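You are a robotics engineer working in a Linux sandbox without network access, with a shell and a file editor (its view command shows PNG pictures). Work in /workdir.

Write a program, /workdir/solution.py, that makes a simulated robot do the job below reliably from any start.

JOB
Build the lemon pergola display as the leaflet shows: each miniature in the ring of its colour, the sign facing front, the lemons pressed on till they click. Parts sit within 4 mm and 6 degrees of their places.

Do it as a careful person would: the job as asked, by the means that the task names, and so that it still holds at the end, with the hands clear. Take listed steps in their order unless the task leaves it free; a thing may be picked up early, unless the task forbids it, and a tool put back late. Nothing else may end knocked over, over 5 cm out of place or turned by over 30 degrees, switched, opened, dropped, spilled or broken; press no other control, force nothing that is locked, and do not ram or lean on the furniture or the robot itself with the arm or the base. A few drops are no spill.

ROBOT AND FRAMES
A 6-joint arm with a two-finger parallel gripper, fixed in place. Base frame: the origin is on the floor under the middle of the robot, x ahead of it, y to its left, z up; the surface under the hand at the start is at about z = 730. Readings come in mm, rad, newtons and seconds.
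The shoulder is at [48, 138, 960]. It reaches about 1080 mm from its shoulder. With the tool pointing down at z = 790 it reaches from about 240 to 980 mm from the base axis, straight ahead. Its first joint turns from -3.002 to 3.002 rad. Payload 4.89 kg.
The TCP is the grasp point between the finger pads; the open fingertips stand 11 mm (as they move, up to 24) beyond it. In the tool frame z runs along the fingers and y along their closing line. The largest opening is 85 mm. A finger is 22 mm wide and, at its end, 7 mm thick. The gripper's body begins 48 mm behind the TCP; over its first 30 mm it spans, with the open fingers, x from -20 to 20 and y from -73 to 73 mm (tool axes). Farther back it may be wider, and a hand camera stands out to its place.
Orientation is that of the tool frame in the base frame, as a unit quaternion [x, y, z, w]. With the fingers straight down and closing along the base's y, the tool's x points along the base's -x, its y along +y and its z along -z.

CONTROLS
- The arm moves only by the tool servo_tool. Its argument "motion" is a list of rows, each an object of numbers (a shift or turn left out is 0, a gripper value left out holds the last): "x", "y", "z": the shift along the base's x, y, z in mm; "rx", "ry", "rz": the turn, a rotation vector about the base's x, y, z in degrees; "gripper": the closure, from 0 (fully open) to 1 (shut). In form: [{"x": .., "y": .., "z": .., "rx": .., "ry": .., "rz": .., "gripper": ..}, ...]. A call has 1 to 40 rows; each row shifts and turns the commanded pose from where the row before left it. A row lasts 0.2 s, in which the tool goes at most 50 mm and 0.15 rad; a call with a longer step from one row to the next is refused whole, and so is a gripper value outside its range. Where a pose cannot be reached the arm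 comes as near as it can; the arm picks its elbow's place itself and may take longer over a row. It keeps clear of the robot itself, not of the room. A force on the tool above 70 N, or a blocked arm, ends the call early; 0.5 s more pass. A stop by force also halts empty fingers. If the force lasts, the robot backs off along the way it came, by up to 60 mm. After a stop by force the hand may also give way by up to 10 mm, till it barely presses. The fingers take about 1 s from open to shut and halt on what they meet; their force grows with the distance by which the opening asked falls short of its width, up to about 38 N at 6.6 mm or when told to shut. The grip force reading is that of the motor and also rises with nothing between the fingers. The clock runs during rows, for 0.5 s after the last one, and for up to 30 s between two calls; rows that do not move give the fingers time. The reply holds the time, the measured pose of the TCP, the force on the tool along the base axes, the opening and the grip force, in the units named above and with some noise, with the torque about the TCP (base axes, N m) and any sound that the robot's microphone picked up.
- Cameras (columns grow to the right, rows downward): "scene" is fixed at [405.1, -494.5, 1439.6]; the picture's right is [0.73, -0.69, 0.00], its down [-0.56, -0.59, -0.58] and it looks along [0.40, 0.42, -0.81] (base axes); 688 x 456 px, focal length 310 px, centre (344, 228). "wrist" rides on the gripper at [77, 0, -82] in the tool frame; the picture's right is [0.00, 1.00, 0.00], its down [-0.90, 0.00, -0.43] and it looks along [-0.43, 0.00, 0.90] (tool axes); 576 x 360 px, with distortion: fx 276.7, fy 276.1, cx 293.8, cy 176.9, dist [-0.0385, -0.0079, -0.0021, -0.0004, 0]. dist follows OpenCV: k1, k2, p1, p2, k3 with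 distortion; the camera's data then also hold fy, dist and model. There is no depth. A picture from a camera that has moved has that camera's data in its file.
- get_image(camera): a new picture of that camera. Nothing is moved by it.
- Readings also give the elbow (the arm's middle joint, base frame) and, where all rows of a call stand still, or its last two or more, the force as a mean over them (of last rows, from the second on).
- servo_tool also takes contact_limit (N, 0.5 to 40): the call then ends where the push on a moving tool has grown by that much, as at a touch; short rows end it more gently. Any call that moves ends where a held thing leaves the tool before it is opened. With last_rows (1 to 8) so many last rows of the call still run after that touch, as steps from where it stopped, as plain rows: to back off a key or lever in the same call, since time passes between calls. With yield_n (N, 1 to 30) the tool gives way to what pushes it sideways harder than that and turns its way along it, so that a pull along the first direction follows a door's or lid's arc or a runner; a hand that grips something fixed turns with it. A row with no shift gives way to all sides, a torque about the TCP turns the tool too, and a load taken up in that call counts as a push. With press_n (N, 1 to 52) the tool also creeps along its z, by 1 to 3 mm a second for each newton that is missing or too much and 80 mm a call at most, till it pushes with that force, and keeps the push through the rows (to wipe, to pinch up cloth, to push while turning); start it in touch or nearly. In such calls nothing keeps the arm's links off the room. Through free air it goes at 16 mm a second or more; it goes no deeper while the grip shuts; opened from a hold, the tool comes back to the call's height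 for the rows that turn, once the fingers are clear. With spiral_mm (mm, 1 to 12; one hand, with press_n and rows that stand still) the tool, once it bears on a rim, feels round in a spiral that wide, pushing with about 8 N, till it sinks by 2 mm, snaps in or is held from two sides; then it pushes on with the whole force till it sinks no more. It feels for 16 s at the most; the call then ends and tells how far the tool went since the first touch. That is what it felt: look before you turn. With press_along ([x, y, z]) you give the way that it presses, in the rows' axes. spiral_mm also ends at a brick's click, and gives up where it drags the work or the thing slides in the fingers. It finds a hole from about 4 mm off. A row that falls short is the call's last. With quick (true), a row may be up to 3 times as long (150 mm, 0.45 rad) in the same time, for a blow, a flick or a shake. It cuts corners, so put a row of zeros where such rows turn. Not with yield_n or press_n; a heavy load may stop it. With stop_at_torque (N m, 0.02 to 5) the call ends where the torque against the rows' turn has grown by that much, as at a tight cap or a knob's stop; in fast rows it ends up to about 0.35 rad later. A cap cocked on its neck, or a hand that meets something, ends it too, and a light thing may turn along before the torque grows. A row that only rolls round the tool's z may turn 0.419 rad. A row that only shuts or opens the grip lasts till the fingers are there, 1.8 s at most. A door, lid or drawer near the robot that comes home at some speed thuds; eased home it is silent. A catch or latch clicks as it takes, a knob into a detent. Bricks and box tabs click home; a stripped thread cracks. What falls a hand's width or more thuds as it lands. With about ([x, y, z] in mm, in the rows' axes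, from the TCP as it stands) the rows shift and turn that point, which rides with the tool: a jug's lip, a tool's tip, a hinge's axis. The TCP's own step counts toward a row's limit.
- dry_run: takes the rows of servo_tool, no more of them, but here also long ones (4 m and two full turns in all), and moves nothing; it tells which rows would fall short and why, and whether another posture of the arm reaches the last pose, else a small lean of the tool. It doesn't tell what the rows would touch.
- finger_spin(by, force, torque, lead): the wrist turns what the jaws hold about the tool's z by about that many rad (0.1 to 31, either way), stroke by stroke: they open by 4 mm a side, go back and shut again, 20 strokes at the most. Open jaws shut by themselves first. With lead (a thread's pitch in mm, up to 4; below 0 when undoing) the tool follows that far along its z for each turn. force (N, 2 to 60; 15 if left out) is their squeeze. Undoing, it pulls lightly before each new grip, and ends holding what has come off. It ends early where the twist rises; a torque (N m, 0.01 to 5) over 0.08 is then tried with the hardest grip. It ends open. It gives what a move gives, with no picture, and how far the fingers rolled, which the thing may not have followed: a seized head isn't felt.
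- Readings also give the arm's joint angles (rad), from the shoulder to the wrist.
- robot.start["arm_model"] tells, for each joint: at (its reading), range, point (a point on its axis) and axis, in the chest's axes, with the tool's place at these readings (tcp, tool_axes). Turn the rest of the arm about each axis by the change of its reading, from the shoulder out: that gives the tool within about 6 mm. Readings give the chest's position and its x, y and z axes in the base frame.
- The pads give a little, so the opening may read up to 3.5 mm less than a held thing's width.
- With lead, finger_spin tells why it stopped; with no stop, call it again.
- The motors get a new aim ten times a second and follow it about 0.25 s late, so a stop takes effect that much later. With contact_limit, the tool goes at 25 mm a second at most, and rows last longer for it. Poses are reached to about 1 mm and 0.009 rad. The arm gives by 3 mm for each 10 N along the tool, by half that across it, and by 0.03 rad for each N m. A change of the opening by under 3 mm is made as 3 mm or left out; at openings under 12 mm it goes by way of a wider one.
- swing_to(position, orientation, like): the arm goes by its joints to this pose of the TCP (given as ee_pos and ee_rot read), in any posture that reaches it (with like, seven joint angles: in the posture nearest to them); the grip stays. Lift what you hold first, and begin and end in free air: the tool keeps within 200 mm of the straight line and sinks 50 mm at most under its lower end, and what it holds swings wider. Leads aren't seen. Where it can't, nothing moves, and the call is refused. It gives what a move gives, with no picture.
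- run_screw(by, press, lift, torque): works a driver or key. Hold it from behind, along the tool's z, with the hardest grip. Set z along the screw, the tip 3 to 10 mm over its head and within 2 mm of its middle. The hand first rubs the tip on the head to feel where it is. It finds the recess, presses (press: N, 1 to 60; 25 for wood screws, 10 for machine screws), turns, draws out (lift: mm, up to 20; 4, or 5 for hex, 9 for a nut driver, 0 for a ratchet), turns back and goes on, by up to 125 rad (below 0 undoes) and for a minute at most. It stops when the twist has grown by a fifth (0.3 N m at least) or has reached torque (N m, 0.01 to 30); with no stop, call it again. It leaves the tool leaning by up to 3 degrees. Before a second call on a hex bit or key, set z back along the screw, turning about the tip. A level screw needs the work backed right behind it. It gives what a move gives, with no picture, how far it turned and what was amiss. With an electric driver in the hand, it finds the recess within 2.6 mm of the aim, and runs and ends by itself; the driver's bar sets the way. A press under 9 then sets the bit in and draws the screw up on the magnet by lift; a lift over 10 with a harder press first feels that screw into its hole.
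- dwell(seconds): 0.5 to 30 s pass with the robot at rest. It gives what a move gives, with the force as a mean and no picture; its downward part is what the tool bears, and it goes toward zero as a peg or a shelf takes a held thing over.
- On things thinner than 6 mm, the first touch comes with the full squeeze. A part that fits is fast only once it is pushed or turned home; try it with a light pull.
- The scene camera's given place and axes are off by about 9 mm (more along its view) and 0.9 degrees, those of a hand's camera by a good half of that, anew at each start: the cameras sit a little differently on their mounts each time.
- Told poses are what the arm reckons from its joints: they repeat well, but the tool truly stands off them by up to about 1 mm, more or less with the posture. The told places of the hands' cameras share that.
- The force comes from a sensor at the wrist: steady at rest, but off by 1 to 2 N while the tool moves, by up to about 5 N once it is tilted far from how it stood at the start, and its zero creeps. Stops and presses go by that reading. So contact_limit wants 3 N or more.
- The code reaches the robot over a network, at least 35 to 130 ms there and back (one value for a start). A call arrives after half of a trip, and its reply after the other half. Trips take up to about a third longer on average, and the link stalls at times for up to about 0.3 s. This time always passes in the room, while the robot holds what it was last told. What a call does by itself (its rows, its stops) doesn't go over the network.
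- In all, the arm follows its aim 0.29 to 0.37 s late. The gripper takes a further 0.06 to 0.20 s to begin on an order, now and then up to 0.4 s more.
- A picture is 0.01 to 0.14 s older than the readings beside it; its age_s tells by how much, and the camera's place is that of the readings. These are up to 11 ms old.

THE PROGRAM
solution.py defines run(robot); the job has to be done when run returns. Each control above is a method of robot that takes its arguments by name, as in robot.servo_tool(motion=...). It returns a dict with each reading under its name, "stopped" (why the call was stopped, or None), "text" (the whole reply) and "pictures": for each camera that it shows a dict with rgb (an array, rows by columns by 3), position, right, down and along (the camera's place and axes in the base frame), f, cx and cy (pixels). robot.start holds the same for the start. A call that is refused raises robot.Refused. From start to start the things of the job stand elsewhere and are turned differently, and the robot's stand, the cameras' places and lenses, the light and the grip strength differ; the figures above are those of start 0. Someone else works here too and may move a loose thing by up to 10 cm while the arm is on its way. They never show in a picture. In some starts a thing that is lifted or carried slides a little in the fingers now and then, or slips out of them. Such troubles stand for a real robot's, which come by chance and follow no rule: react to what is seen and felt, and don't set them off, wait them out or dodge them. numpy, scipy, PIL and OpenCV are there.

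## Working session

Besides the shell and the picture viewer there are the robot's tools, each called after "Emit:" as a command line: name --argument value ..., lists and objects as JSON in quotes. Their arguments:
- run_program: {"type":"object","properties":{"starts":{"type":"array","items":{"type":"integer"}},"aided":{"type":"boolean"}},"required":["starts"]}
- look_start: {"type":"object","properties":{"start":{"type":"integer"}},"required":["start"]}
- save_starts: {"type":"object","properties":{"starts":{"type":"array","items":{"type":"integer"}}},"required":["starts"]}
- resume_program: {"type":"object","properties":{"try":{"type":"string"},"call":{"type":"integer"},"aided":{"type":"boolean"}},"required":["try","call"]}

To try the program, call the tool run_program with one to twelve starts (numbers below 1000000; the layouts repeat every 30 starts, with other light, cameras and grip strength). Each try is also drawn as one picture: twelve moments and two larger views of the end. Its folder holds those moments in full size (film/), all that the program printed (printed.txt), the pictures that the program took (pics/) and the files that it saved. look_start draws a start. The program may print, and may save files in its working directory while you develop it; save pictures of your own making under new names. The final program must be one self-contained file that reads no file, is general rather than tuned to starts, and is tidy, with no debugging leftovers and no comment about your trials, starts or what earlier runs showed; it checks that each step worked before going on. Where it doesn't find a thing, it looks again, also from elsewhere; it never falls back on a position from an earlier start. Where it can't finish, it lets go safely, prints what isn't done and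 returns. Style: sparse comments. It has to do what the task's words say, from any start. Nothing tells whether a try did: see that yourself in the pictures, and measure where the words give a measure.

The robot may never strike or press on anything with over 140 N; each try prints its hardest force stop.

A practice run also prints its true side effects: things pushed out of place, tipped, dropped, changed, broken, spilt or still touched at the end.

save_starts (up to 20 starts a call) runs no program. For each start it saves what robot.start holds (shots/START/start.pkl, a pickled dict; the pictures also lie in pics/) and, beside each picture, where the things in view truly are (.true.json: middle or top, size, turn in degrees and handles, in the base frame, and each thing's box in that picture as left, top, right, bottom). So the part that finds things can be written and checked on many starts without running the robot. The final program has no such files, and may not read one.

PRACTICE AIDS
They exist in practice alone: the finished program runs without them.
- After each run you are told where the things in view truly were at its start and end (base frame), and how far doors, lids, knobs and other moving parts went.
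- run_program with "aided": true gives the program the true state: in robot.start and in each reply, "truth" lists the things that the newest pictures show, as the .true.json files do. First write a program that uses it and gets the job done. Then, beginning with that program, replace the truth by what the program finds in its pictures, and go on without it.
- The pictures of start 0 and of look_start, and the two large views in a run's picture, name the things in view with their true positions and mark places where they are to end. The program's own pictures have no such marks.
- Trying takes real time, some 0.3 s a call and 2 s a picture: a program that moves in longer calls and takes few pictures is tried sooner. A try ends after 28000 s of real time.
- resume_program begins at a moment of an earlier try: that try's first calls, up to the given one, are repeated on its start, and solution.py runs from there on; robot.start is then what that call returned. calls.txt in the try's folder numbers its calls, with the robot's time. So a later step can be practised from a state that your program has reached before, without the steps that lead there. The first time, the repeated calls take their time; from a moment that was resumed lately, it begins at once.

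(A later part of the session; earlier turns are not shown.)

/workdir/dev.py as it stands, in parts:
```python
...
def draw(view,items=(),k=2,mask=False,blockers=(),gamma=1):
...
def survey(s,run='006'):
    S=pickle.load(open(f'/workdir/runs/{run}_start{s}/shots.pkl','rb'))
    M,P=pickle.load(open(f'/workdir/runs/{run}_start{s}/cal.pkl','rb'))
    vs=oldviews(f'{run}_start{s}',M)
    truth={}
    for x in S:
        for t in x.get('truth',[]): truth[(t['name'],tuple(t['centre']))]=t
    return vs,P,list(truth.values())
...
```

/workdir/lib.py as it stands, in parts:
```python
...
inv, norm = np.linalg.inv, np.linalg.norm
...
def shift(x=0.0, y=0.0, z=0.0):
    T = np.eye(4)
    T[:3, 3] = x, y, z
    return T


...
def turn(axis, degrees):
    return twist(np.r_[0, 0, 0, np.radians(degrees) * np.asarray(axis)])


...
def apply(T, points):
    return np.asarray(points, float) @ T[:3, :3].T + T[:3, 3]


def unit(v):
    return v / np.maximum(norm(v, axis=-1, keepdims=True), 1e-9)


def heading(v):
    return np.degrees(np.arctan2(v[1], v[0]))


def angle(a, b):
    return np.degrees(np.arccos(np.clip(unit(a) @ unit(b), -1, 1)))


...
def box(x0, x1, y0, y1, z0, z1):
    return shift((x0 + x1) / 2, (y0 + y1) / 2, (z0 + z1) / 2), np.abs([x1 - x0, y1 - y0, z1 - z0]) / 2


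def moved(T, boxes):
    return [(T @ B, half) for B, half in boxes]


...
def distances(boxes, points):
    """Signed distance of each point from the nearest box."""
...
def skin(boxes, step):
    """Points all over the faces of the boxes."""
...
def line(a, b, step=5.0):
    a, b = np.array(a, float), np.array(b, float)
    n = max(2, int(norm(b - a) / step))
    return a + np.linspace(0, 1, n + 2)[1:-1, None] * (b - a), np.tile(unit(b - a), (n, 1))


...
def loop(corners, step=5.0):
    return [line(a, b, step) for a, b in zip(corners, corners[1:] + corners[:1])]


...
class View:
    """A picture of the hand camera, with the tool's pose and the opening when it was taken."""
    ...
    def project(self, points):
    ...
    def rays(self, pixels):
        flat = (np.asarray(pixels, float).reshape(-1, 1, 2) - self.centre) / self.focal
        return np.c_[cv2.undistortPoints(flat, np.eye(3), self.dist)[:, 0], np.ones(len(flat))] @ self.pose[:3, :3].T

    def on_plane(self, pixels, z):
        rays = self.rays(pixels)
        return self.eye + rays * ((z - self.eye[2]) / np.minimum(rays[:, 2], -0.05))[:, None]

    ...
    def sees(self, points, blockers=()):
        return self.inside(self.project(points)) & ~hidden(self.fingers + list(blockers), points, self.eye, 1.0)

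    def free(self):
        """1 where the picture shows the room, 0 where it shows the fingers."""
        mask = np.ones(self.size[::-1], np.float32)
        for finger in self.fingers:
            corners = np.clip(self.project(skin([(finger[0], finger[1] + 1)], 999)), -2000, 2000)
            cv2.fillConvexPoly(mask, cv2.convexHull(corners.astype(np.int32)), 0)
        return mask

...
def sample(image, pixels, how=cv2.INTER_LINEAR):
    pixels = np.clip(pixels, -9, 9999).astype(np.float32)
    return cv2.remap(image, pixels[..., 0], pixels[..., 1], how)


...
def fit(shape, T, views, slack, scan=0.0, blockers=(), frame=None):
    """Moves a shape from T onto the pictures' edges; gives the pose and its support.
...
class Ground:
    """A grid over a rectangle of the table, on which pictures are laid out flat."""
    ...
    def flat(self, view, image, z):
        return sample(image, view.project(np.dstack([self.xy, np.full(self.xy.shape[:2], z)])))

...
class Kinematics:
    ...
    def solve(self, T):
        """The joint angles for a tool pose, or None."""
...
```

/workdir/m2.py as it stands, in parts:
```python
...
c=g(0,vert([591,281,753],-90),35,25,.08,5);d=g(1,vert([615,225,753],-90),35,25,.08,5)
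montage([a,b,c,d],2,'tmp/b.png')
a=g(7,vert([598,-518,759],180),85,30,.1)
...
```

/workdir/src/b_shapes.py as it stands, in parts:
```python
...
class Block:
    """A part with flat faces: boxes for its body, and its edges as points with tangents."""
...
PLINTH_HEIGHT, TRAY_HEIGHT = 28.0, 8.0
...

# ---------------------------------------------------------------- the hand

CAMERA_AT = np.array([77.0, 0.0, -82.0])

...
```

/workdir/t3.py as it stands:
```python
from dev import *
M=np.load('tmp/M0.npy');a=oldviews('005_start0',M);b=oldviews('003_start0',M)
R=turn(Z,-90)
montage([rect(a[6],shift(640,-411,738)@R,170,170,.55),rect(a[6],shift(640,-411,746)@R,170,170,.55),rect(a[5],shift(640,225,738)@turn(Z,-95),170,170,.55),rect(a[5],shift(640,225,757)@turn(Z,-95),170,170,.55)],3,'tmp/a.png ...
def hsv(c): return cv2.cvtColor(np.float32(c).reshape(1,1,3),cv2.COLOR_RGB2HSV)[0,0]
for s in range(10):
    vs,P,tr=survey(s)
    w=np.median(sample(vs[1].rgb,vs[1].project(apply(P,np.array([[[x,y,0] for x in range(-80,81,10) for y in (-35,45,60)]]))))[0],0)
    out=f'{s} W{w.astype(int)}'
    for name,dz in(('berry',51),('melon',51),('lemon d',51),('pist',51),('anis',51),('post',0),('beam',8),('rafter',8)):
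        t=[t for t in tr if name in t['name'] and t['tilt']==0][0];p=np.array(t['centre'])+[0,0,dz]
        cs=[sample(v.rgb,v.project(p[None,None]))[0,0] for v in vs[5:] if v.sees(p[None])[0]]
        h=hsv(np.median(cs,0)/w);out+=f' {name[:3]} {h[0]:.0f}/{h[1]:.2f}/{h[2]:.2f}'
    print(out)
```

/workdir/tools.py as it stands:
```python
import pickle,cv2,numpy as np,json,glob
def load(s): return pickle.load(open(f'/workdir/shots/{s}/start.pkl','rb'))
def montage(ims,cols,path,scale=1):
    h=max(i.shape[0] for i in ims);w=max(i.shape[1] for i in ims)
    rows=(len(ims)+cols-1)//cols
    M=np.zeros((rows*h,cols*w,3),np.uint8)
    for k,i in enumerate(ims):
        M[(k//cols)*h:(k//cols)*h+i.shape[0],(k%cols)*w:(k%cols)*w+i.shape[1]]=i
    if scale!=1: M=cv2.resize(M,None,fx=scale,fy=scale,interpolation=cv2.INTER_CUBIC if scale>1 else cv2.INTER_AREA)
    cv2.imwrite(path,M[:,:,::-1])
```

```bash
cd /workdir; sed -i "s/;b=oldviews('003_start0',M)//" t3.py; python3 t3.py
```

```text
0 W[221 222 219] ber 356/0.75/0.86 mel 24/0.79/1.07 lem 51/0.82/1.03 pis 120/0.55/0.56 ani 221/0.78/0.87 pos 26/0.57/0.25 bea 20/0.45/0.48 raf 31/0.44/0.79
1 W[217 206 191] ber 354/0.73/0.77 mel 25/0.69/0.96 lem 51/0.77/0.90 pis 118/0.52/0.59 ani 219/0.77/1.04 pos 25/0.60/0.29 bea 20/0.45/0.45 raf 29/0.46/0.82
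2 W[227 215 201] ber 355/0.72/0.80 mel 24/0.81/1.01 lem 52/0.76/0.99 pis 121/0.51/0.68 ani 216/0.71/0.90 pos 19/0.56/0.25 bea 21/0.46/0.56 raf 30/0.44/0.80
3 W[231 231 225] ber 355/0.73/0.94 mel 25/0.70/1.03 lem 54/0.74/1.08 pis 121/0.51/0.78 ani 219/0.75/1.10 pos 22/0.59/0.31 bea 22/0.46/0.47 raf 30/0.47/0.74
4 W[228 229 224] ber 355/0.68/0.75 mel 23/0.81/1.00 lem 51/0.75/0.96 pis 123/0.48/0.66 ani 219/0.77/0.99 pos 23/0.60/0.25 bea 22/0.46/0.49 raf 31/0.46/0.76
5 W[255 250 224] ber 355/0.69/0.95 mel 29/0.57/1.00 lem 55/0.63/0.99 pis 118/0.48/0.73 ani 218/0.72/1.13 pos 21/0.63/0.35 bea 19/0.51/0.59 raf 26/0.48/0.99
6 W[255 253 232] ber 357/0.65/0.85 mel 22/0.69/1.00 lem 48/0.68/1.00 pis 116/0.49/0.68 ani 222/0.68/0.99 pos 21/0.62/0.29 bea 21/0.52/0.55 raf 27/0.57/0.64
7 W[225 220 204] ber 356/0.74/0.89 mel 24/0.73/1.12 lem 51/0.85/1.02 pis 119/0.54/0.70 ani 220/0.79/1.04 pos 23/0.55/0.32 bea 20/0.47/0.44 raf 28/0.48/0.77
8 W[254 254 253] ber 357/0.74/0.72 mel 24/0.82/0.99 lem 50/0.84/0.92 pis 118/0.54/0.56 ani 219/0.77/0.90 pos 24/0.61/0.27 bea 22/0.46/0.46 raf 30/0.49/0.69
9 W[247 243 229] ber 356/0.74/0.77 mel 24/0.79/0.95 lem 50/0.79/0.83 pis 120/0.52/0.58 ani 220/0.79/0.86 pos 22/0.61/0.25 bea 21/0.44/0.44 raf 31/0.48/0.75
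```

View /workdir/tmp/a.png

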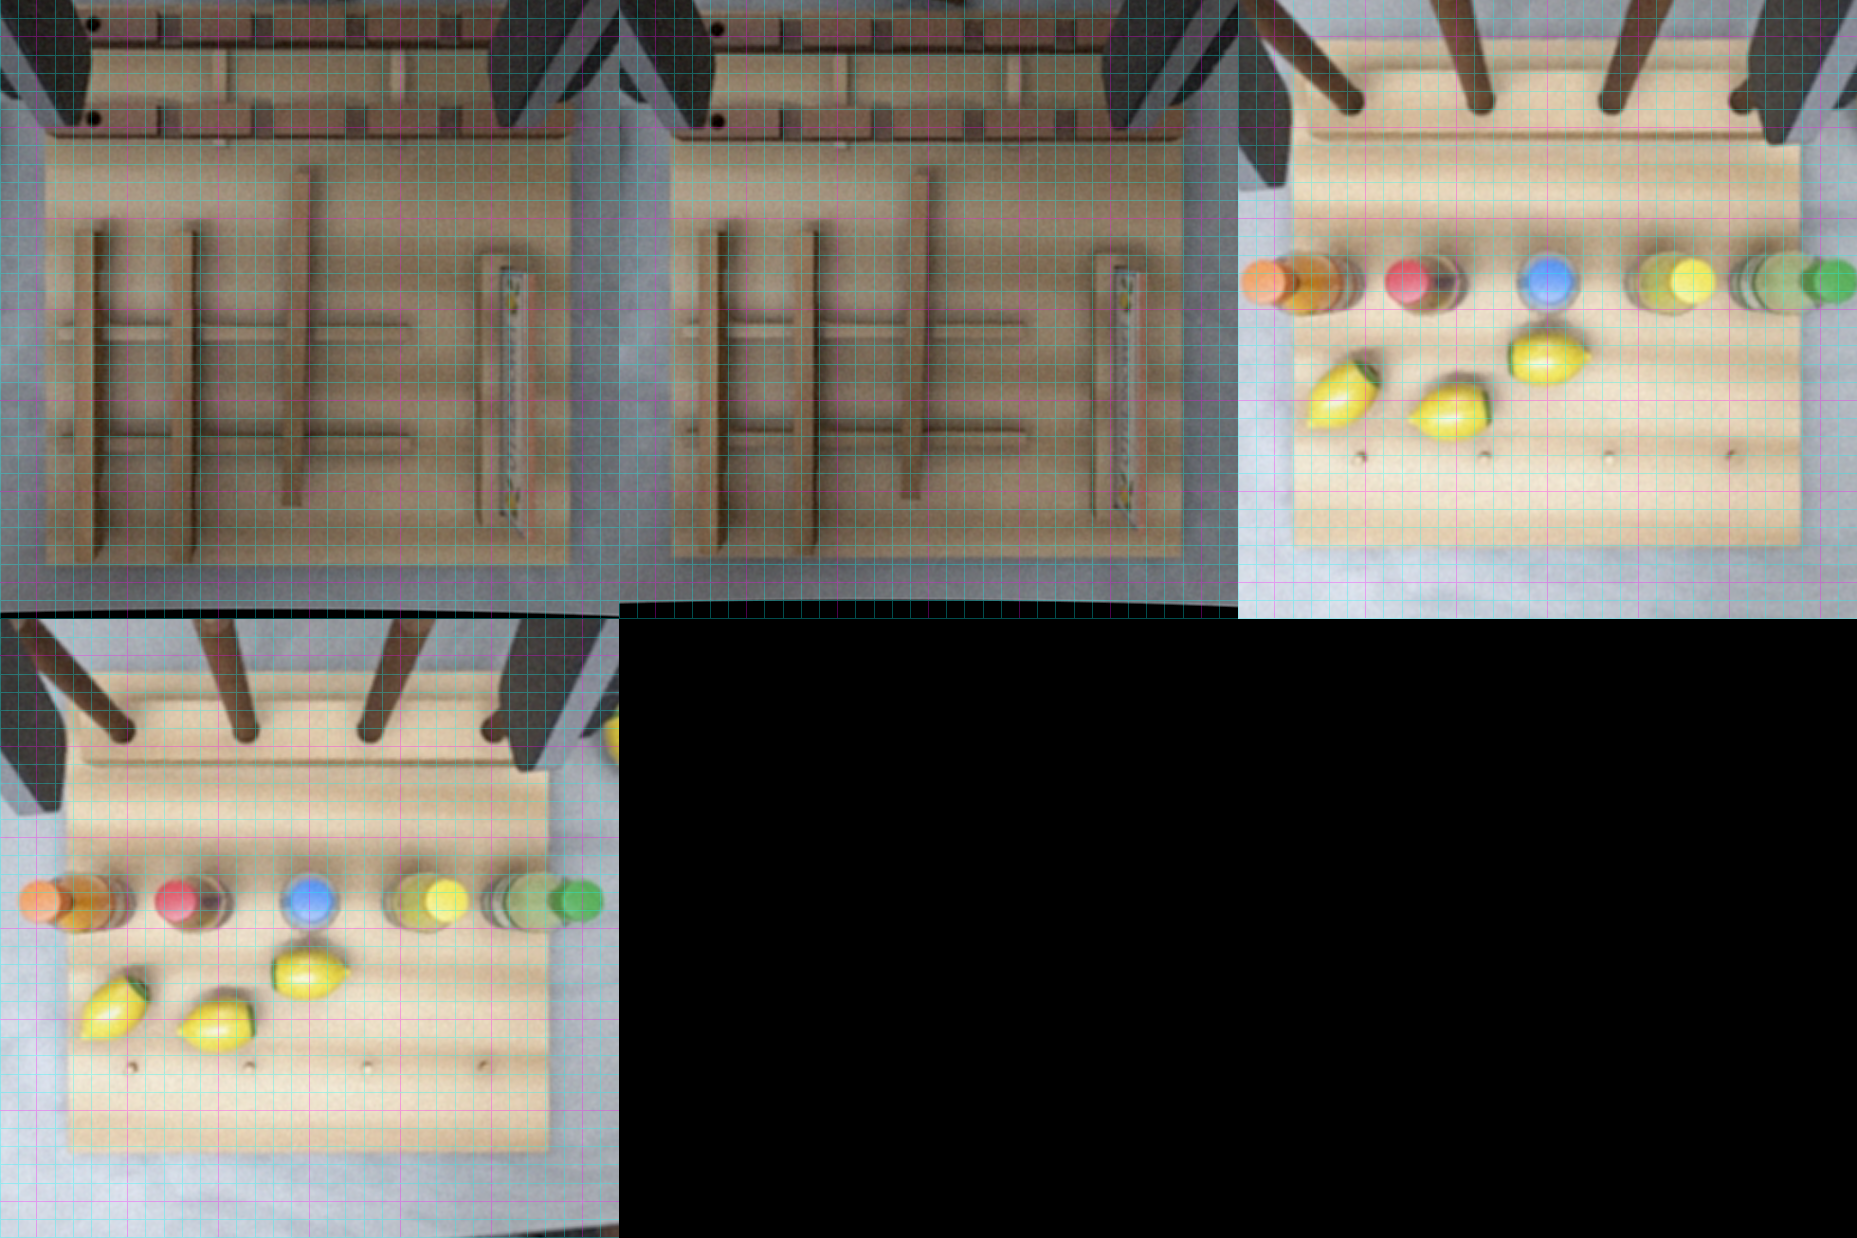

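```bash
cd /workdir; ls tmp runs/003_start0 runs/003_start0/pics runs/006_start3 runs/006_start3/pics; cat t2.py; python3 - <<'E'
from dev import *
vs,P,tr=survey(3)
for t in tr: print({k:v for k,v in t.items() if k!='box'})
E
```

```text
runs/003_start0:
calls.txt
film
film.png
pics
printed.txt
shots.pkl
solution.py

runs/003_start0/pics:
000_scene.json
000_scene.png
000_wrist.json
000_wrist.png
002_wrist.json
002_wrist.png
004_wrist.json
004_wrist.png
006_wrist.json
006_wrist.png
009_wrist.json
009_wrist.png
011_wrist.json
011_wrist.png
013_wrist.json
013_wrist.png
016_wrist.json
016_wrist.png
018_wrist.json
018_wrist.png
020_wrist.json
020_wrist.png
023_wrist.json
023_wrist.png
025_wrist.json
025_wrist.png
027_wrist.json
027_wrist.png
030_wrist.json
030_wrist.png
034_wrist.json
034_wrist.png
036_wrist.json
036_wrist.png
038_wrist.json
038_wrist.png
042_wrist.json
042_wrist.png

runs/006_start3:
cal.pkl
calls.txt
film
film.png
pics
printed.txt
shots.pkl
solution.py

runs/006_start3/pics:
000_scene.json
000_scene.png
000_wrist.json
000_wrist.png
002_wrist.json
002_wrist.png
005_wrist.json
005_wrist.png
007_wrist.json
007_wrist.png
009_wrist.json
009_wrist.png
012_wrist.json
012_wrist.png
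016_wrist.json
016_wrist.png
018_wrist.json
018_wrist.png
020_wrist.json
020_wrist.png
023_wrist.json
023_wrist.png
025_wrist.json
025_wrist.png
027_wrist.json
027_wrist.png
030_wrist.json
030_wrist.png
032_wrist.json
032_wrist.png

tmp:
M0.npy
a.png
b.png
c.png
cal0.npy
cal1.npy
from dev import *
ims=[]
for s in range(10):
    vs,P,tr=survey(s)
    M,P2=calibrate([v for v in vs if support(PLINTH,P,[v])[1]>100],P,np.linalg.inv(vs[0].told)@vs[0].pose)
    print(s,M[:3,3],np.degrees(rotvec(M)),P2[:3,3],round(heading(P2[:,0]),2),round(heading(P[:,0]),2),[t['name'] for t in tr if 'finial' in t['name'] or 'sign' in t['name']])
    g=Ground(P[:2,3]-[300,720],P[:2,3]+[560,720],2.4);acc=0;W=0
    for v in vs:
        d=np.dstack([g.xy,np.full(g.xy.shape[:2],730.)])-v.eye
        w=g.flat(v,v.free(),730)*(-unit(d)[...,2])**40+1e-30
        acc=acc+g.flat(v,v.rgb.astype(np.float32),730)*w[...,None].astype(float);W=W+w.astype(float)
    im=np.ascontiguousarray((acc/W[...,None]).astype(np.uint8)[::-1,::-1]);cv2.putText(im,str(s),(5,20),0,.7,(255,255,0),2)
    ims.append(im)
montage(ims,3,'tmp/a.png')
{'name': 'tiled pergola plinth', 'centre': [769.0, -160.0, 744.0], 'size': [260.0, 160.0, 28.0], 'yaw': -2.0, 'tilt': 0, 'foot_top_z': [730.0, 758.0]}
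{'name': 'chestnut post', 'centre': [848.0, 271.0, 831.0], 'size': [14.0, 14.0, 186.0], 'yaw': -90.0, 'tilt': 0, 'foot_top_z': [738.0, 924.0]}
{'name': 'chestnut post', 'centre': [848.0, 203.0, 831.0], 'size': [14.0, 14.0, 186.0], 'yaw': -90.0, 'tilt': 0, 'foot_top_z': [738.0, 924.0]}
{'name': 'chestnut post', 'centre': [848.0, 135.0, 831.0], 'size': [14.0, 14.0, 186.0], 'yaw': -90.0, 'tilt': 0, 'foot_top_z': [738.0, 924.0]}
{'name': 'chestnut post', 'centre': [848.0, 67.0, 831.0], 'size': [14.0, 14.0, 186.0], 'yaw': -90.0, 'tilt': 0, 'foot_top_z': [738.0, 924.0]}
{'name': 'notched beam', 'centre': [908.0, -482.0, 754.0], 'size': [270.0, 16.0, 16.0], 'yaw': -93.0, 'tilt': 0, 'foot_top_z': [746.0, 762.0]}
{'name': 'notched beam', 'centre': [860.0, -479.0, 754.0], 'size': [270.0, 16.0, 16.0], 'yaw': -93.0, 'tilt': 0, 'foot_top_z': [746.0, 762.0]}
{'name': 'pergola rafter', 'centre': [723.0, -306.0, 735.0], 'size': [10.0, 170.0, 16.0], 'yaw': -93.0, 'tilt': 90, 'foot_top_z': [730.0, 740.0]}
{'name': 'pergola rafter', 'centre': [722.0, -407.0, 754.0], 'size': [10.0, 170.0, 16.0], 'yaw': -93.0, 'tilt': 0, 'foot_top_z': [746.0, 762.0]}
{'name': 'pergola rafter', 'centre': [726.0, -473.0, 754.0], 'size': [10.0, 170.0, 16.0], 'yaw': -94.0, 'tilt': 0, 'foot_top_z': [746.0, 762.0]}
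{'name': 'pergola rafter', 'centre': [716.0, -506.0, 754.0], 'size': [10.0, 170.0, 16.0], 'yaw': -93.0, 'tilt': 0, 'foot_top_z': [746.0, 762.0]}
{'name': 'lemon display miniature', 'centre': [753.0, 112.0, 789.0], 'size': [30.0, 30.0, 102.0], 'yaw': -77.0, 'tilt': 0, 'foot_top_z': [738.0, 840.0]}
{'name': 'melon display miniature', 'centre': [753.0, 283.0, 789.0], 'size': [30.0, 30.0, 102.0], 'yaw': -110.0, 'tilt': 0, 'foot_top_z': [738.0, 840.0]}
{'name': 'pistachio display miniature', 'centre': [753.0, 55.0, 789.0], 'size': [30.0, 30.0, 102.0], 'yaw': -66.0, 'tilt': 0, 'foot_top_z': [738.0, 840.0]}
{'name': 'aniseed display miniature', 'centre': [753.0, 169.0, 789.0], 'size': [30.0, 30.0, 102.0], 'yaw': -88.0, 'tilt': 0, 'foot_top_z': [738.0, 840.0]}
{'name': 'berry display miniature', 'centre': [753.0, 226.0, 789.0], 'size': [30.0, 30.0, 102.0], 'yaw': -99.0, 'tilt': 0, 'foot_top_z': [738.0, 840.0]}
```

```bash
cd /workdir; python3 - <<'E'
from dev import *
ims=[]
for s in range(10):
    vs,P,tr=survey(s)
    g=Ground(P[:2,3]-[260,640],P[:2,3]+[420,640],2.2);acc=0;W=0
    for v in vs:
        d=np.dstack([g.xy,np.full(g.xy.shape[:2],730.)])-v.eye
        w=g.flat(v,v.free(),730)*(-unit(d)[...,2])**40+1e-30
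        acc=acc+g.flat(v,v.rgb.astype(np.float32),730)*w[...,None].astype(float);W=W+w.astype(float)
    im=np.ascontiguousarray((acc/W[...,None]).astype(np.uint8)[::-1,::-1]);cv2.putText(im,str(s),(5,20),0,.7,(255,255,0),2)
    ims.append(im)
montage(ims,3,'tmp/a.png')
ims=[cv2.imread(f'runs/003_start0/pics/{k}_wrist.png')[...,::-1] for k in ('002','004','006','009','011','013')]
montage(ims,3,'tmp/b.png')
E
```

```text
(no output)
```

View /workdir/tmp/a.png

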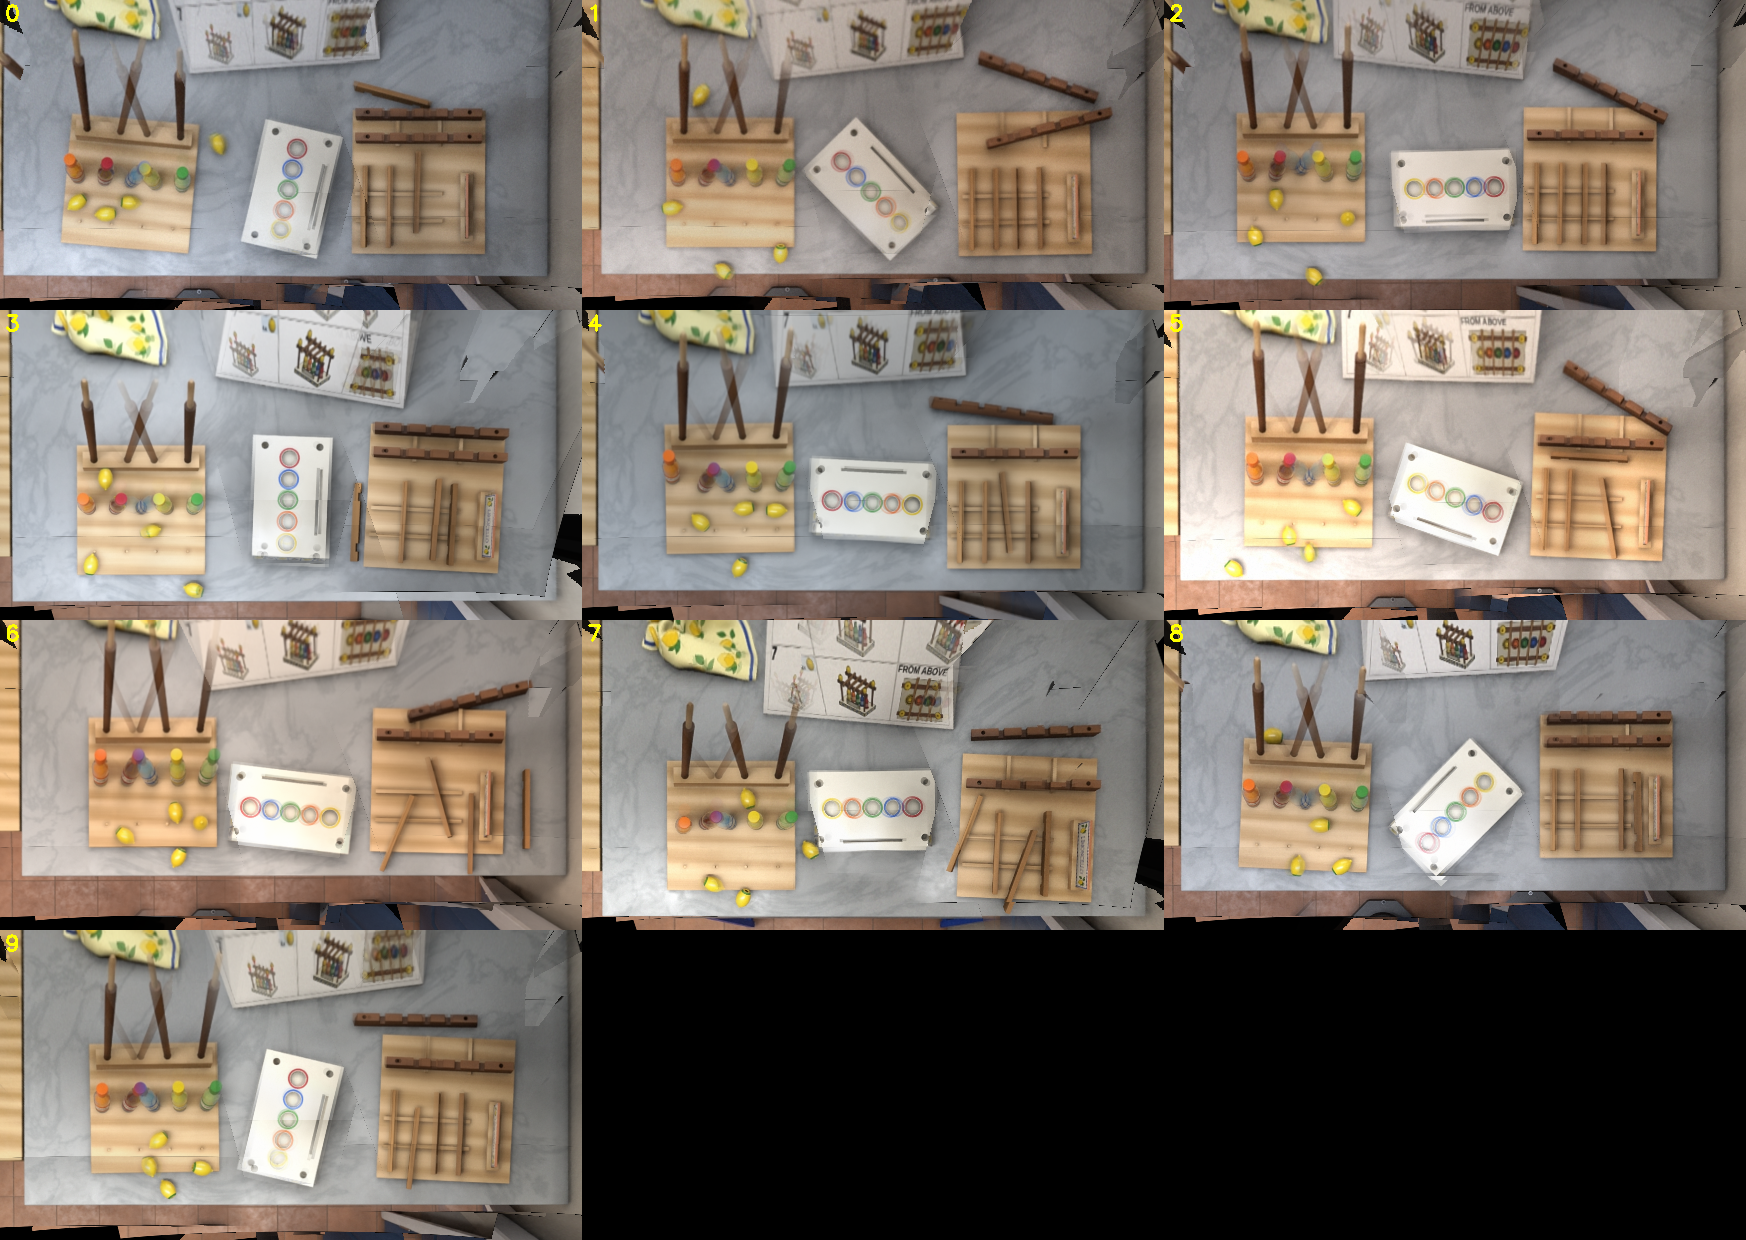

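View /workdir/tmp/b.png

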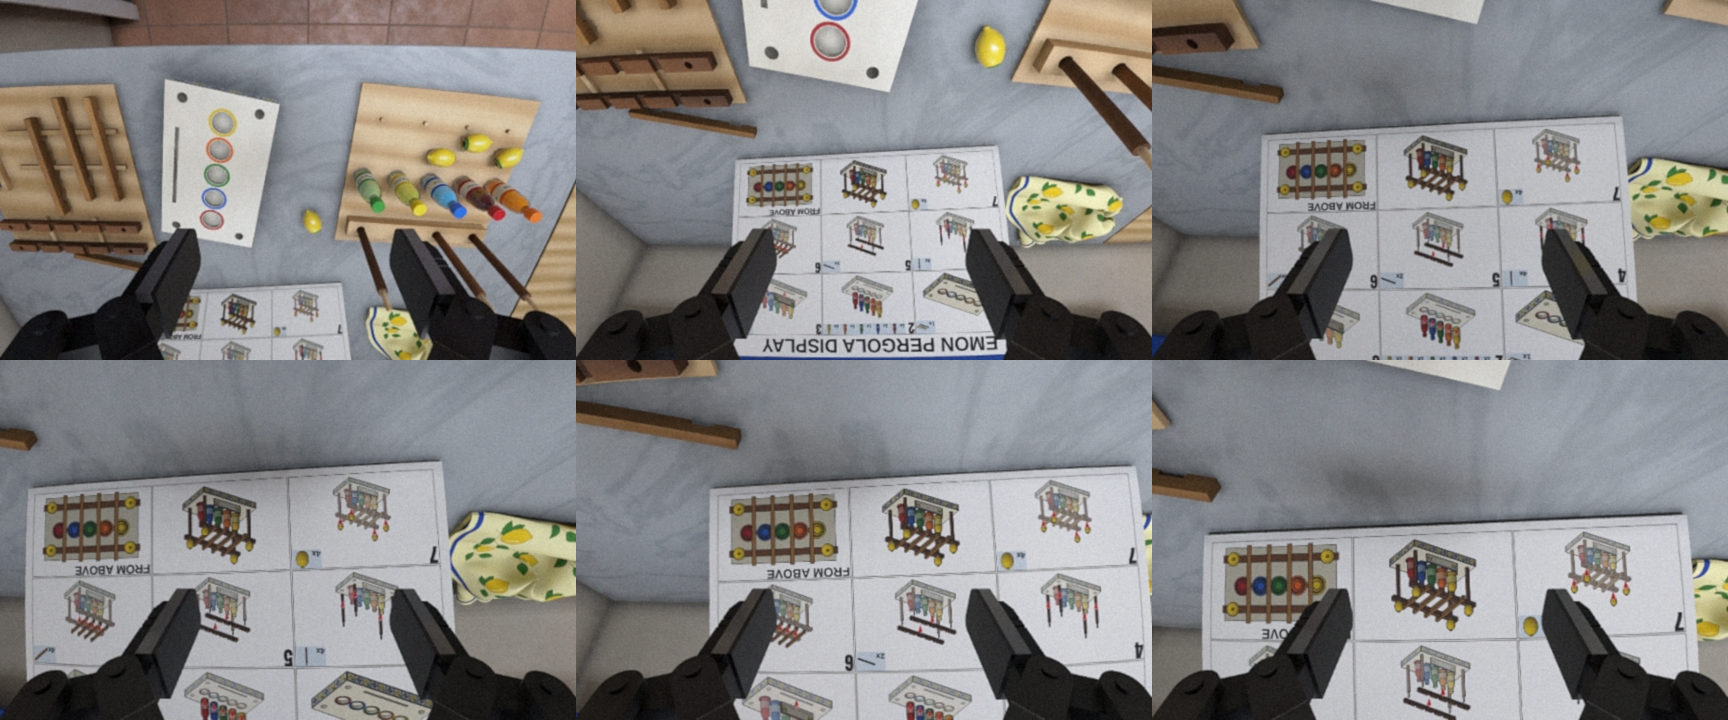

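```bash
cd /workdir; python3 - <<'E'
from dev import *
M=np.load('tmp/M0.npy')
S=[s['pictures']['wrist'] for s in pickle.load(open('runs/003_start0/shots.pkl','rb')) if 'wrist' in s['pictures']]
vs=[View(p,np.eye(4),85,M) for p in S]
def tri(obs):
    A=np.zeros((3,3));b=np.zeros(3)
    for k,u in obs:
        d=unit(vs[k].rays([u])[0]);Q=np.eye(3)-np.outer(d,d);A+=Q;b+=Q@vs[k].eye
    return np.linalg.solve(A,b)
print([v.eye for v in vs[:6]])
a=tri([(1,(161,160)),(2,(111,133)),(3,(29,127)),(4,(134,128))]);b=tri([(1,(422,146)),(2,(470,116)),(3,(442,102)),(4,(559,106))])
print(a,b,norm(a-b))
c=tri([(3,(288,117)),(4,(422,119)),(2,(343,125))]);d=tri([(3,(297,304)),(4,(432,304)),(2,(357,281))]);print(c,d,d-c,angle(d-c,Z))
ims=[cv2.imread(f'runs/006_start{s}/pics/000_scene.png')[...,::-1] for s in (0,7)]+[survey(s)[0][k].rgb for s,k in((6,10),(7,0))]
montage(ims,2,'tmp/a.png')
E
```

```text
[array([ 453.57,   -0.14, 1152.2 ]), array([ 592.42,  -98.92, 1044.82]), array([ 679.64, -100.45,  964.64]), array([718.8 , -38.92, 934.39]), array([ 718.81, -160.56,  933.82]), array([ 719.53, -100.13,  875.53])]
[ 917.89 -320.47  735.18] [890.06  97.33 734.97] 418.7274695278978
[890.15 -46.16 752.48] [978.78 -36.89 891.11] [ 88.63   9.27 138.63] 32.73351823677928
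```

View /workdir/tmp/a.png

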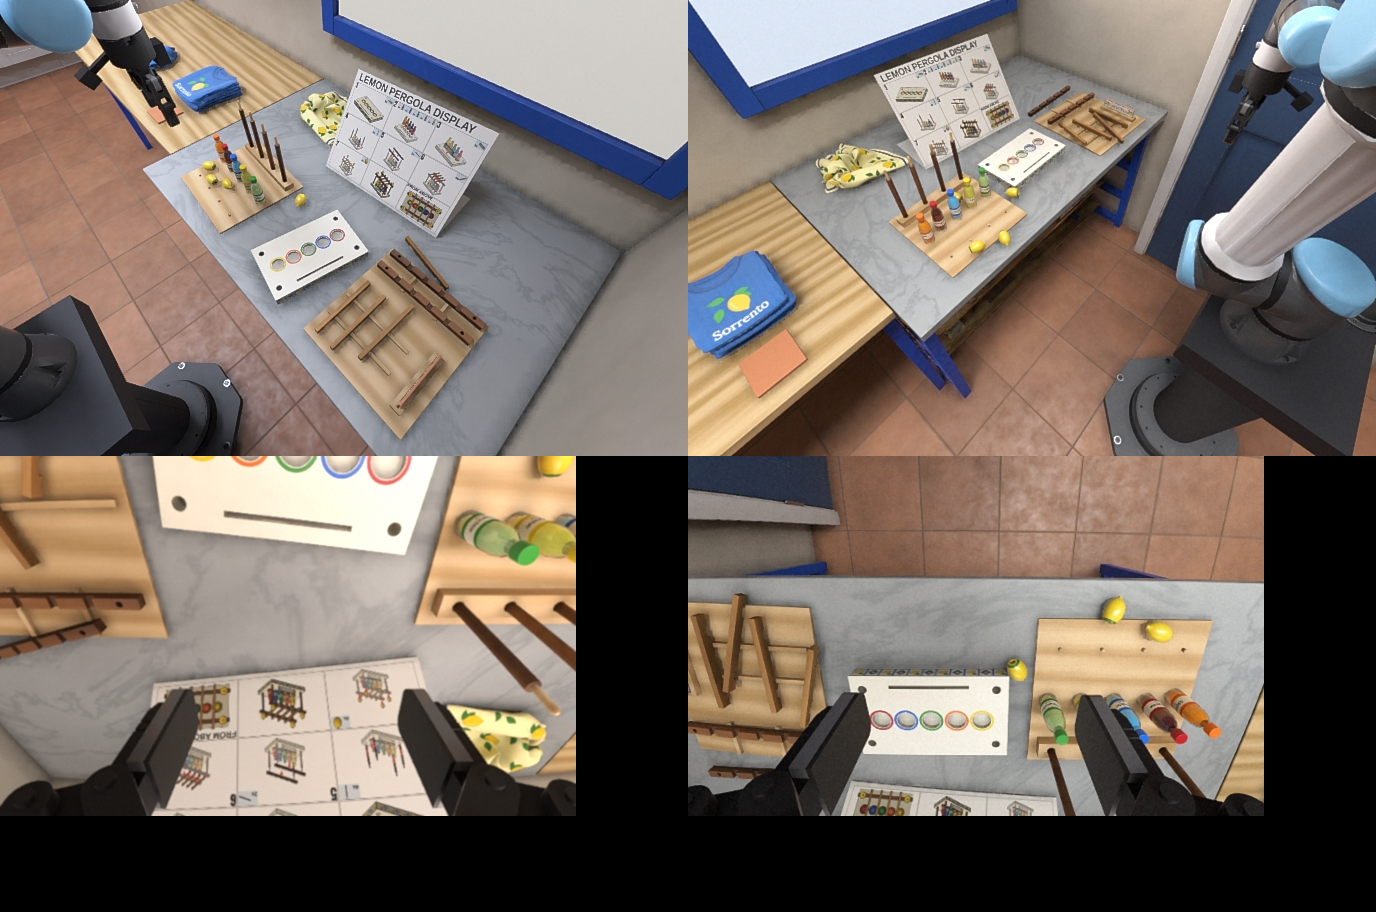

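```bash
cd /workdir; python3 - <<'E'
from dev import *
for s,pts in((0,[(622,251),(144,167),(325,80),(502,455)]),(7,[(926-688,337),(1167-688,106),(1018-688,53),(773-688,178)])):
    v=View(load(s)['pictures']['scene'],np.eye(4),85,np.eye(4));print(v.on_plane(pts,730))
v=View(load(0)['pictures']['scene'],np.eye(4),85,np.eye(4))
L=shift(904,-111.6,730)@turn(Z,-86.2)
for sl in (25,30,33,35):
  for h in (290,310):
    print(sl,h,v.project(apply(L@shift(z=5)@turn(X,-sl),[(-210,0,h),(210,0,h),(210,0,0)])).ravel())
E
```

```text
[[1240.58 -689.48  730.  ]
 [ 444.57  498.03  730.  ]
 [1223.74  490.91  730.  ]
 [ 612.3  -700.7   730.  ]]
[[ 572.84  449.54  730.  ]
 [ 607.51 -758.09  730.  ]
 [1376.13 -715.31  730.  ]
 [1352.8   455.1   730.  ]]
25 290 [354.74  68.8  495.91 135.35 436.48 235.26]
25 310 [357.    60.98 501.05 126.71 436.48 235.26]
30 290 [359.92  69.93 498.51 134.95 436.48 235.26]
30 310 [362.55  62.38 503.72 126.53 436.48 235.26]
33 290 [362.79  70.97 499.74 135.16 436.48 235.26]
33 310 [365.61  63.62 504.96 126.9  436.48 235.26]
35 290 [364.6   71.81 500.42 135.47 436.48 235.26]
35 310 [367.53  64.59 505.64 127.33 436.48 235.26]
```

```bash
cd /workdir; cat > t4.py <<'E'
from dev import *
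ims=[]
for s in (0,5,6,8):
    vs,P,tr=survey(s)
    g=Ground(P[:2,3]-[220,620],P[:2,3]+[340,-80],1.5)
    acc=0;W=1e-9;C=0
    z=758
    for v in vs:
        d=np.dstack([g.xy,np.full(g.xy.shape[:2],z)])-v.eye
        w=(g.flat(v,cv2.erode(v.free(),np.ones((7,7))),z)>.99)*(-unit(d)[...,2])**4*(300/norm(d,axis=2))**4
        im=np.log(g.flat(v,v.smooth,z)+8)
        gx=cv2.Sobel(im,cv2.CV_32F,0,1)/8;gy=cv2.Sobel(im,cv2.CV_32F,1,0)/8
        c=((gx+1j*gy)**2).mean(2);c=c/(abs(c)+.03**2)
        acc=acc+im*w[...,None];W=W+w;C=C+c*w
    im=acc/W[...,None];C=C/W
    a=np.clip(np.exp(im),0,255).astype(np.uint8)
    b=cv2.cvtColor(np.dstack([(np.angle(C)/np.pi*90+90),255+0*W,abs(C)*255]).astype(np.uint8),cv2.COLOR_HSV2RGB)
    bl=im[...,2].astype(np.float32);th=cv2.morphologyEx(bl,cv2.MORPH_BLACKHAT,cv2.getStructuringElement(cv2.MORPH_ELLIPSE,(21,21)))
    c=np.repeat(np.clip(th*250,0,255).astype(np.uint8)[...,None],3,2)
    ims+=[x[::-1,::-1] for x in (a,b,c)]
montage([ims[i+3*j] for i in range(3) for j in range(4)],4,'tmp/a.png')
E
python3 t4.py
```

```text
(no output)
```

View /workdir/tmp/a.png

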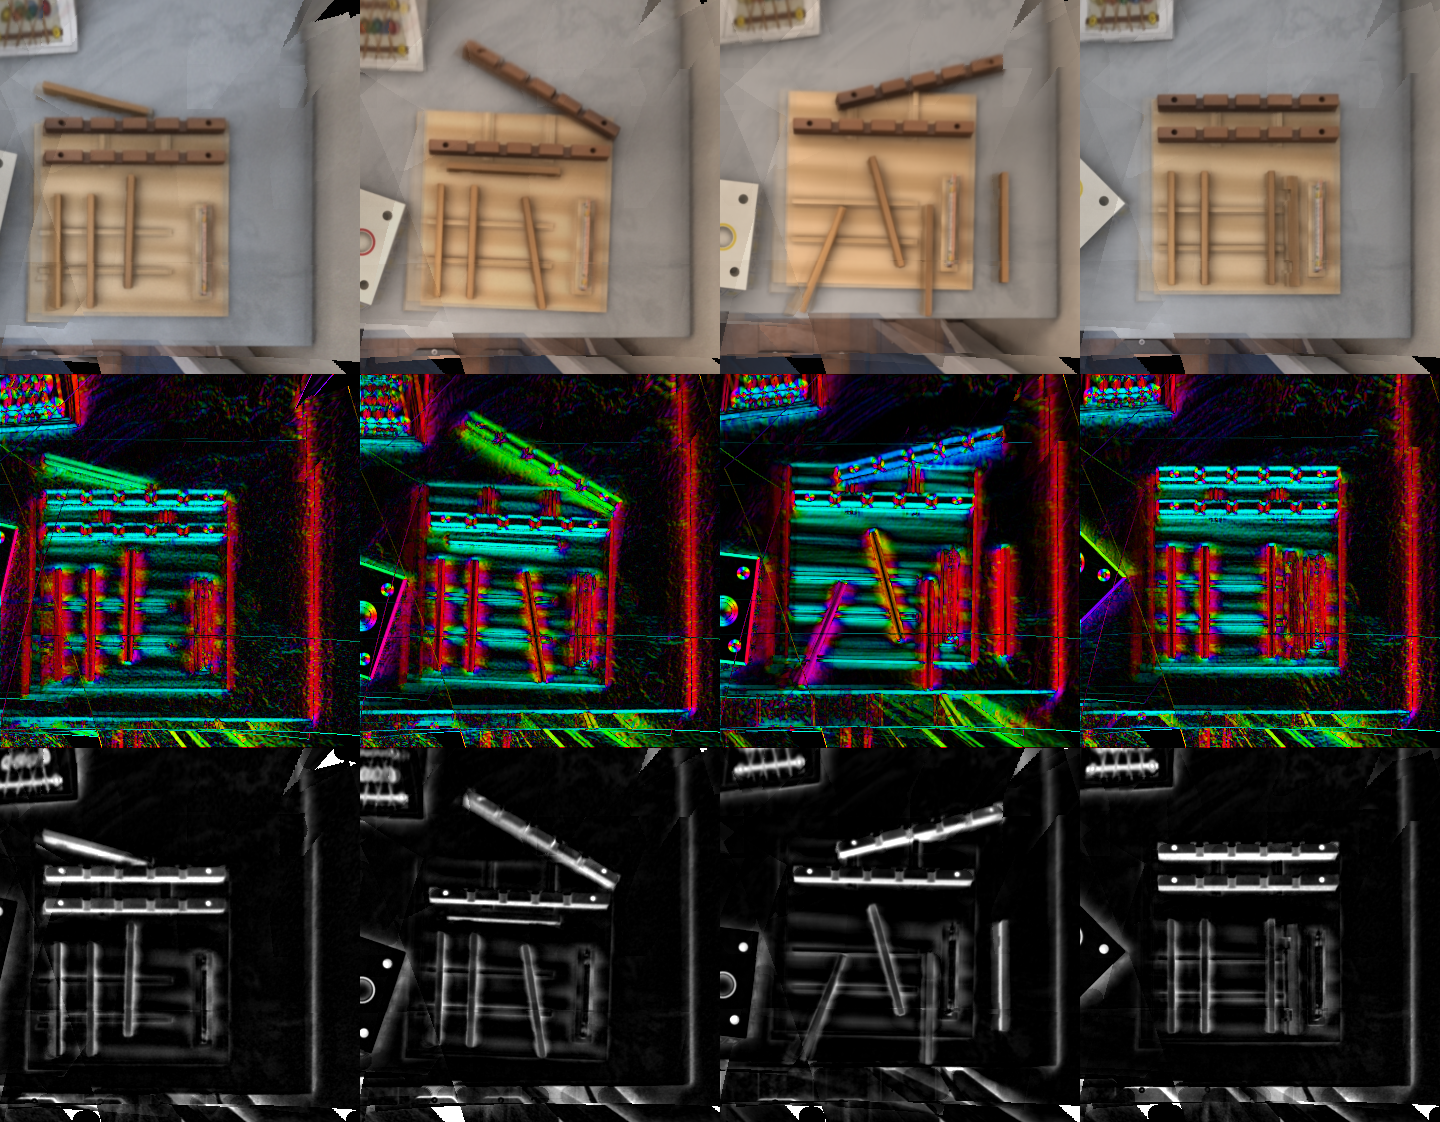

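```bash
cd /workdir; python3 - <<'E'
import re
s=open('src/b_shapes.py').read()
add='''

def lid(x0, x1, y0, y1, z, step):
    return loop([(x0, y0, z), (x1, y0, z), (x1, y1, z), (x0, y1, z)], step)


def tray(name, width, depth, fittings, unseen=()):
    """A board on the table, with fittings given as (x0, x1, y0, y1, top)."""
    solids = [(-width / 2, width / 2, -depth / 2, depth / 2, TRAY_HEIGHT)] + fittings
    return Block(name, [box(*s[:4], 0, s[4]) for s in solids + list(unseen)],
                 [edge for s in solids for edge in lid(*s, 12)])


PEGS = [(x, -91.0) for x in (-102, -34, 34, 102)]
HOLDER = shift(107, -62, TRAY_HEIGHT) @ turn(Z, -90)
RACK_TRAY = tray("tray with the rack", 280, 280, [(-125, 125, 82, 117, 27)],
                 [(x - 3, x + 3, y - 3, y + 3, 22) for x, y in PEGS])
RAIL_TRAY = tray("tray with the rails", 290, 320,
                 [(-135, 54, y - 4, y + 4, 16) for y in (-31, -92)] + [(x - 4, x + 4, 69, 155, 16) for x in (-48, 48)]
                 + [(92, 122, -135, 11, 18)])
# The table's frame lies in the middle of its front edge; walls stand to its right and behind it.
TABLE = Block("table", [box(0, 780, -600, 600, -60, 0)], lid(0, 780, -600, 600, 0, 30))
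WALLS = [box(-900, 900, -800, -600, -800, 1200), box(750, 900, -800, 1400, -800, 1200), box(0, 780, 600, 1400, -60, 60)]
SLANT = shift(z=5) @ turn(X, -30)
LEAFLET = Block("leaflet", moved(SLANT, [box(-210, 210, 0, 6, 0, 300)]) + [box(-210, 210, 10, 170, 0, 10)],
                [line(*apply(SLANT, ends), 12) for ends in ([(-210, 0, 0), (210, 0, 0)], [(-210, 0, 0), (-210, 0, 200)],
                                                            [(210, 0, 0), (210, 0, 200)])])
'''
s=s.replace('''

# ---------------------------------------------------------------- the hand''',add+'''

# ---------------------------------------------------------------- the hand''')
open('src/b_shapes.py','w').write(s)
E
cat > t5.py <<'E'
from dev import *
class G2(Ground):
    def blend(self,views,image_of,z):
        total,weight=0,1e-6
        points=np.dstack([self.xy,np.full(self.xy.shape[:2],z)])
        for v in views:
            pixels=v.project(points);d=norm(points-v.eye,axis=2)
            w=(sample(cv2.erode(v.free(),np.ones((7,7)),borderValue=0),pixels)*((v.eye[2]-z)*300/d**2)**4).astype(np.float32)
            total=total+np.atleast_3d(sample(image_of(v),pixels))*w[...,None];weight=weight+w
        return np.squeeze(total/weight[...,None])
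    def patches(self,image,plus,minus,yaws,count,apart):
        best=np.full(image.shape,-9.);way=np.zeros(image.shape)
        n=int(np.hypot(*np.abs(np.array(minus).reshape(-1,2,2)).max((0,2)))/self.step)+2
        grid=np.moveaxis(np.mgrid[-n:n+1,-n:n+1],0,-1)*self.step
        for yaw in yaws:
            x,y=np.moveaxis(grid@turn(Z,yaw)[:2,:2],-1,0)
            def area(r): return np.clip(np.minimum(np.minimum(x-r[0],r[1]-x),np.minimum(y-r[2],r[3]-y))/self.step+.5,0,1)
            a=area(plus);b=area(minus)*(1-a)
            m=cv2.filter2D(image,-1,a/a.sum()-b/b.sum())
            way[m>best]=yaw;best=np.maximum(best,m)
        tops=np.argwhere(best==ndimage.maximum_filter(best,int(2*apart/self.step)+1))
        tops=sorted(map(tuple,tops),key=lambda t:-best[t])[:count]
        return [(shift(*self.xy[t],0)@turn(Z,way[t]),best[t]) for t in tops]
def best_views(views,shape,T,n=4):
    pts=apply(T,shape.skin[::max(1,len(shape.skin)//40)])
    return sorted(views,key=lambda v:-v.sees(pts).mean()/norm(v.eye-T[:3,3]))[:n]
ims=[];R={}
for s in range(10):
    t0=time.time()
    vs,P,tr=survey(s)
    g=G2(P[:2,3]-[350,780],P[:2,3]+[480,780],4)
    im=g.blend(vs,lambda v:np.log(v.smooth+8),730)
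    gx,gy=[norm(np.gradient(im,axis=k),axis=2) for k in (0,1)]
    fx=g.xy[np.quantile(gx[:,60:-60],.3,axis=1).argmax(),0,0]
    rows=(g.xy[:,0,0]>fx+10)&(g.xy[:,0,0]<fx+400)
    pr=np.quantile(gy[rows],.3,axis=0);k=(pr[:-300]+pr[300:]).argmax()
    T,sp=fit(TABLE,shift(fx,g.xy[0,k+150,1],730),vs,(6,6,.1,0,0,.01),scan=8)
    out=f'{s} table {T[:2,3]} {heading(T[:,0]):.1f} {sp:.2f}|'
    wood=np.clip(im[...,0]-im[...,2]-np.median((im[...,0]-im[...,2])[rows]),0,.25).astype(np.float32)
    on=distances(moved(T,TABLE.boxes),np.c_[g.xy.reshape(-1,2),np.full(g.xy[...,0].size,729)]).reshape(wood.shape)<0
    seeds=g.patches(wood*on,(-142,142,-148,148),(-165,165,-170,170),range(0,180,5),2,120)
    items=[(TABLE,T)]
    for sh in (RACK_TRAY,RAIL_TRAY):
        res=[]
        for S,m in seeds:
            for k in range(4):
                H=shift(z=730)@S@turn(Z,90*k)
                res.append(fit(sh,H,best_views(vs,sh,H),(14,14,.1,0,0,.06),scan=18))
        res.sort(key=lambda r:-r[1]);H=res[0][0];items.append((sh,H))
        out+=f' {(H-T)[:2,3]} {heading(H[:,0]):.1f} {res[0][1]:.2f}/{res[1][1]:.2f}|'
    behind=on&(g.xy[...,0]>fx+250)
    pale=im.min(2).astype(np.float32)
    res=[]
    for S,m in g.patches(pale,(-208,208,8,24),(-232,232,-16,24),range(-120,-59,2),6,20):
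        H=shift(z=730)@S
        if H[0,3]>fx+200: res.append(fit(LEAFLET,H,best_views(vs,LEAFLET,H),(14,14,.1,0,0,.04),scan=15))
    res.sort(key=lambda r:-r[1]);H=res[0][0];items.append((LEAFLET,H))
    out+=f' {(H-T)[:2,3]} {heading(H[:,0]):.1f} {[round(float(r[1]),2) for r in res]}'
    print(out,round(time.time()-t0,1));R[s]=[i[1] for i in items]
    if s in(0,5,6): ims+=[draw(v,items,1) for v in (vs[0],vs[5],vs[-2])]
pickle.dump(R,open('tmp/fix.pkl','wb'))
montage(ims,3,'tmp/a.png')
E
python3 t5.py
```

```text
Traceback (most recent call last):
  File "/workdir/t5.py", line 57, in <module>
    res.sort(key=lambda r:-r[1]);H=res[0][0];items.append((LEAFLET,H))
                                   ~~~^^^
IndexError: list index out of range
```

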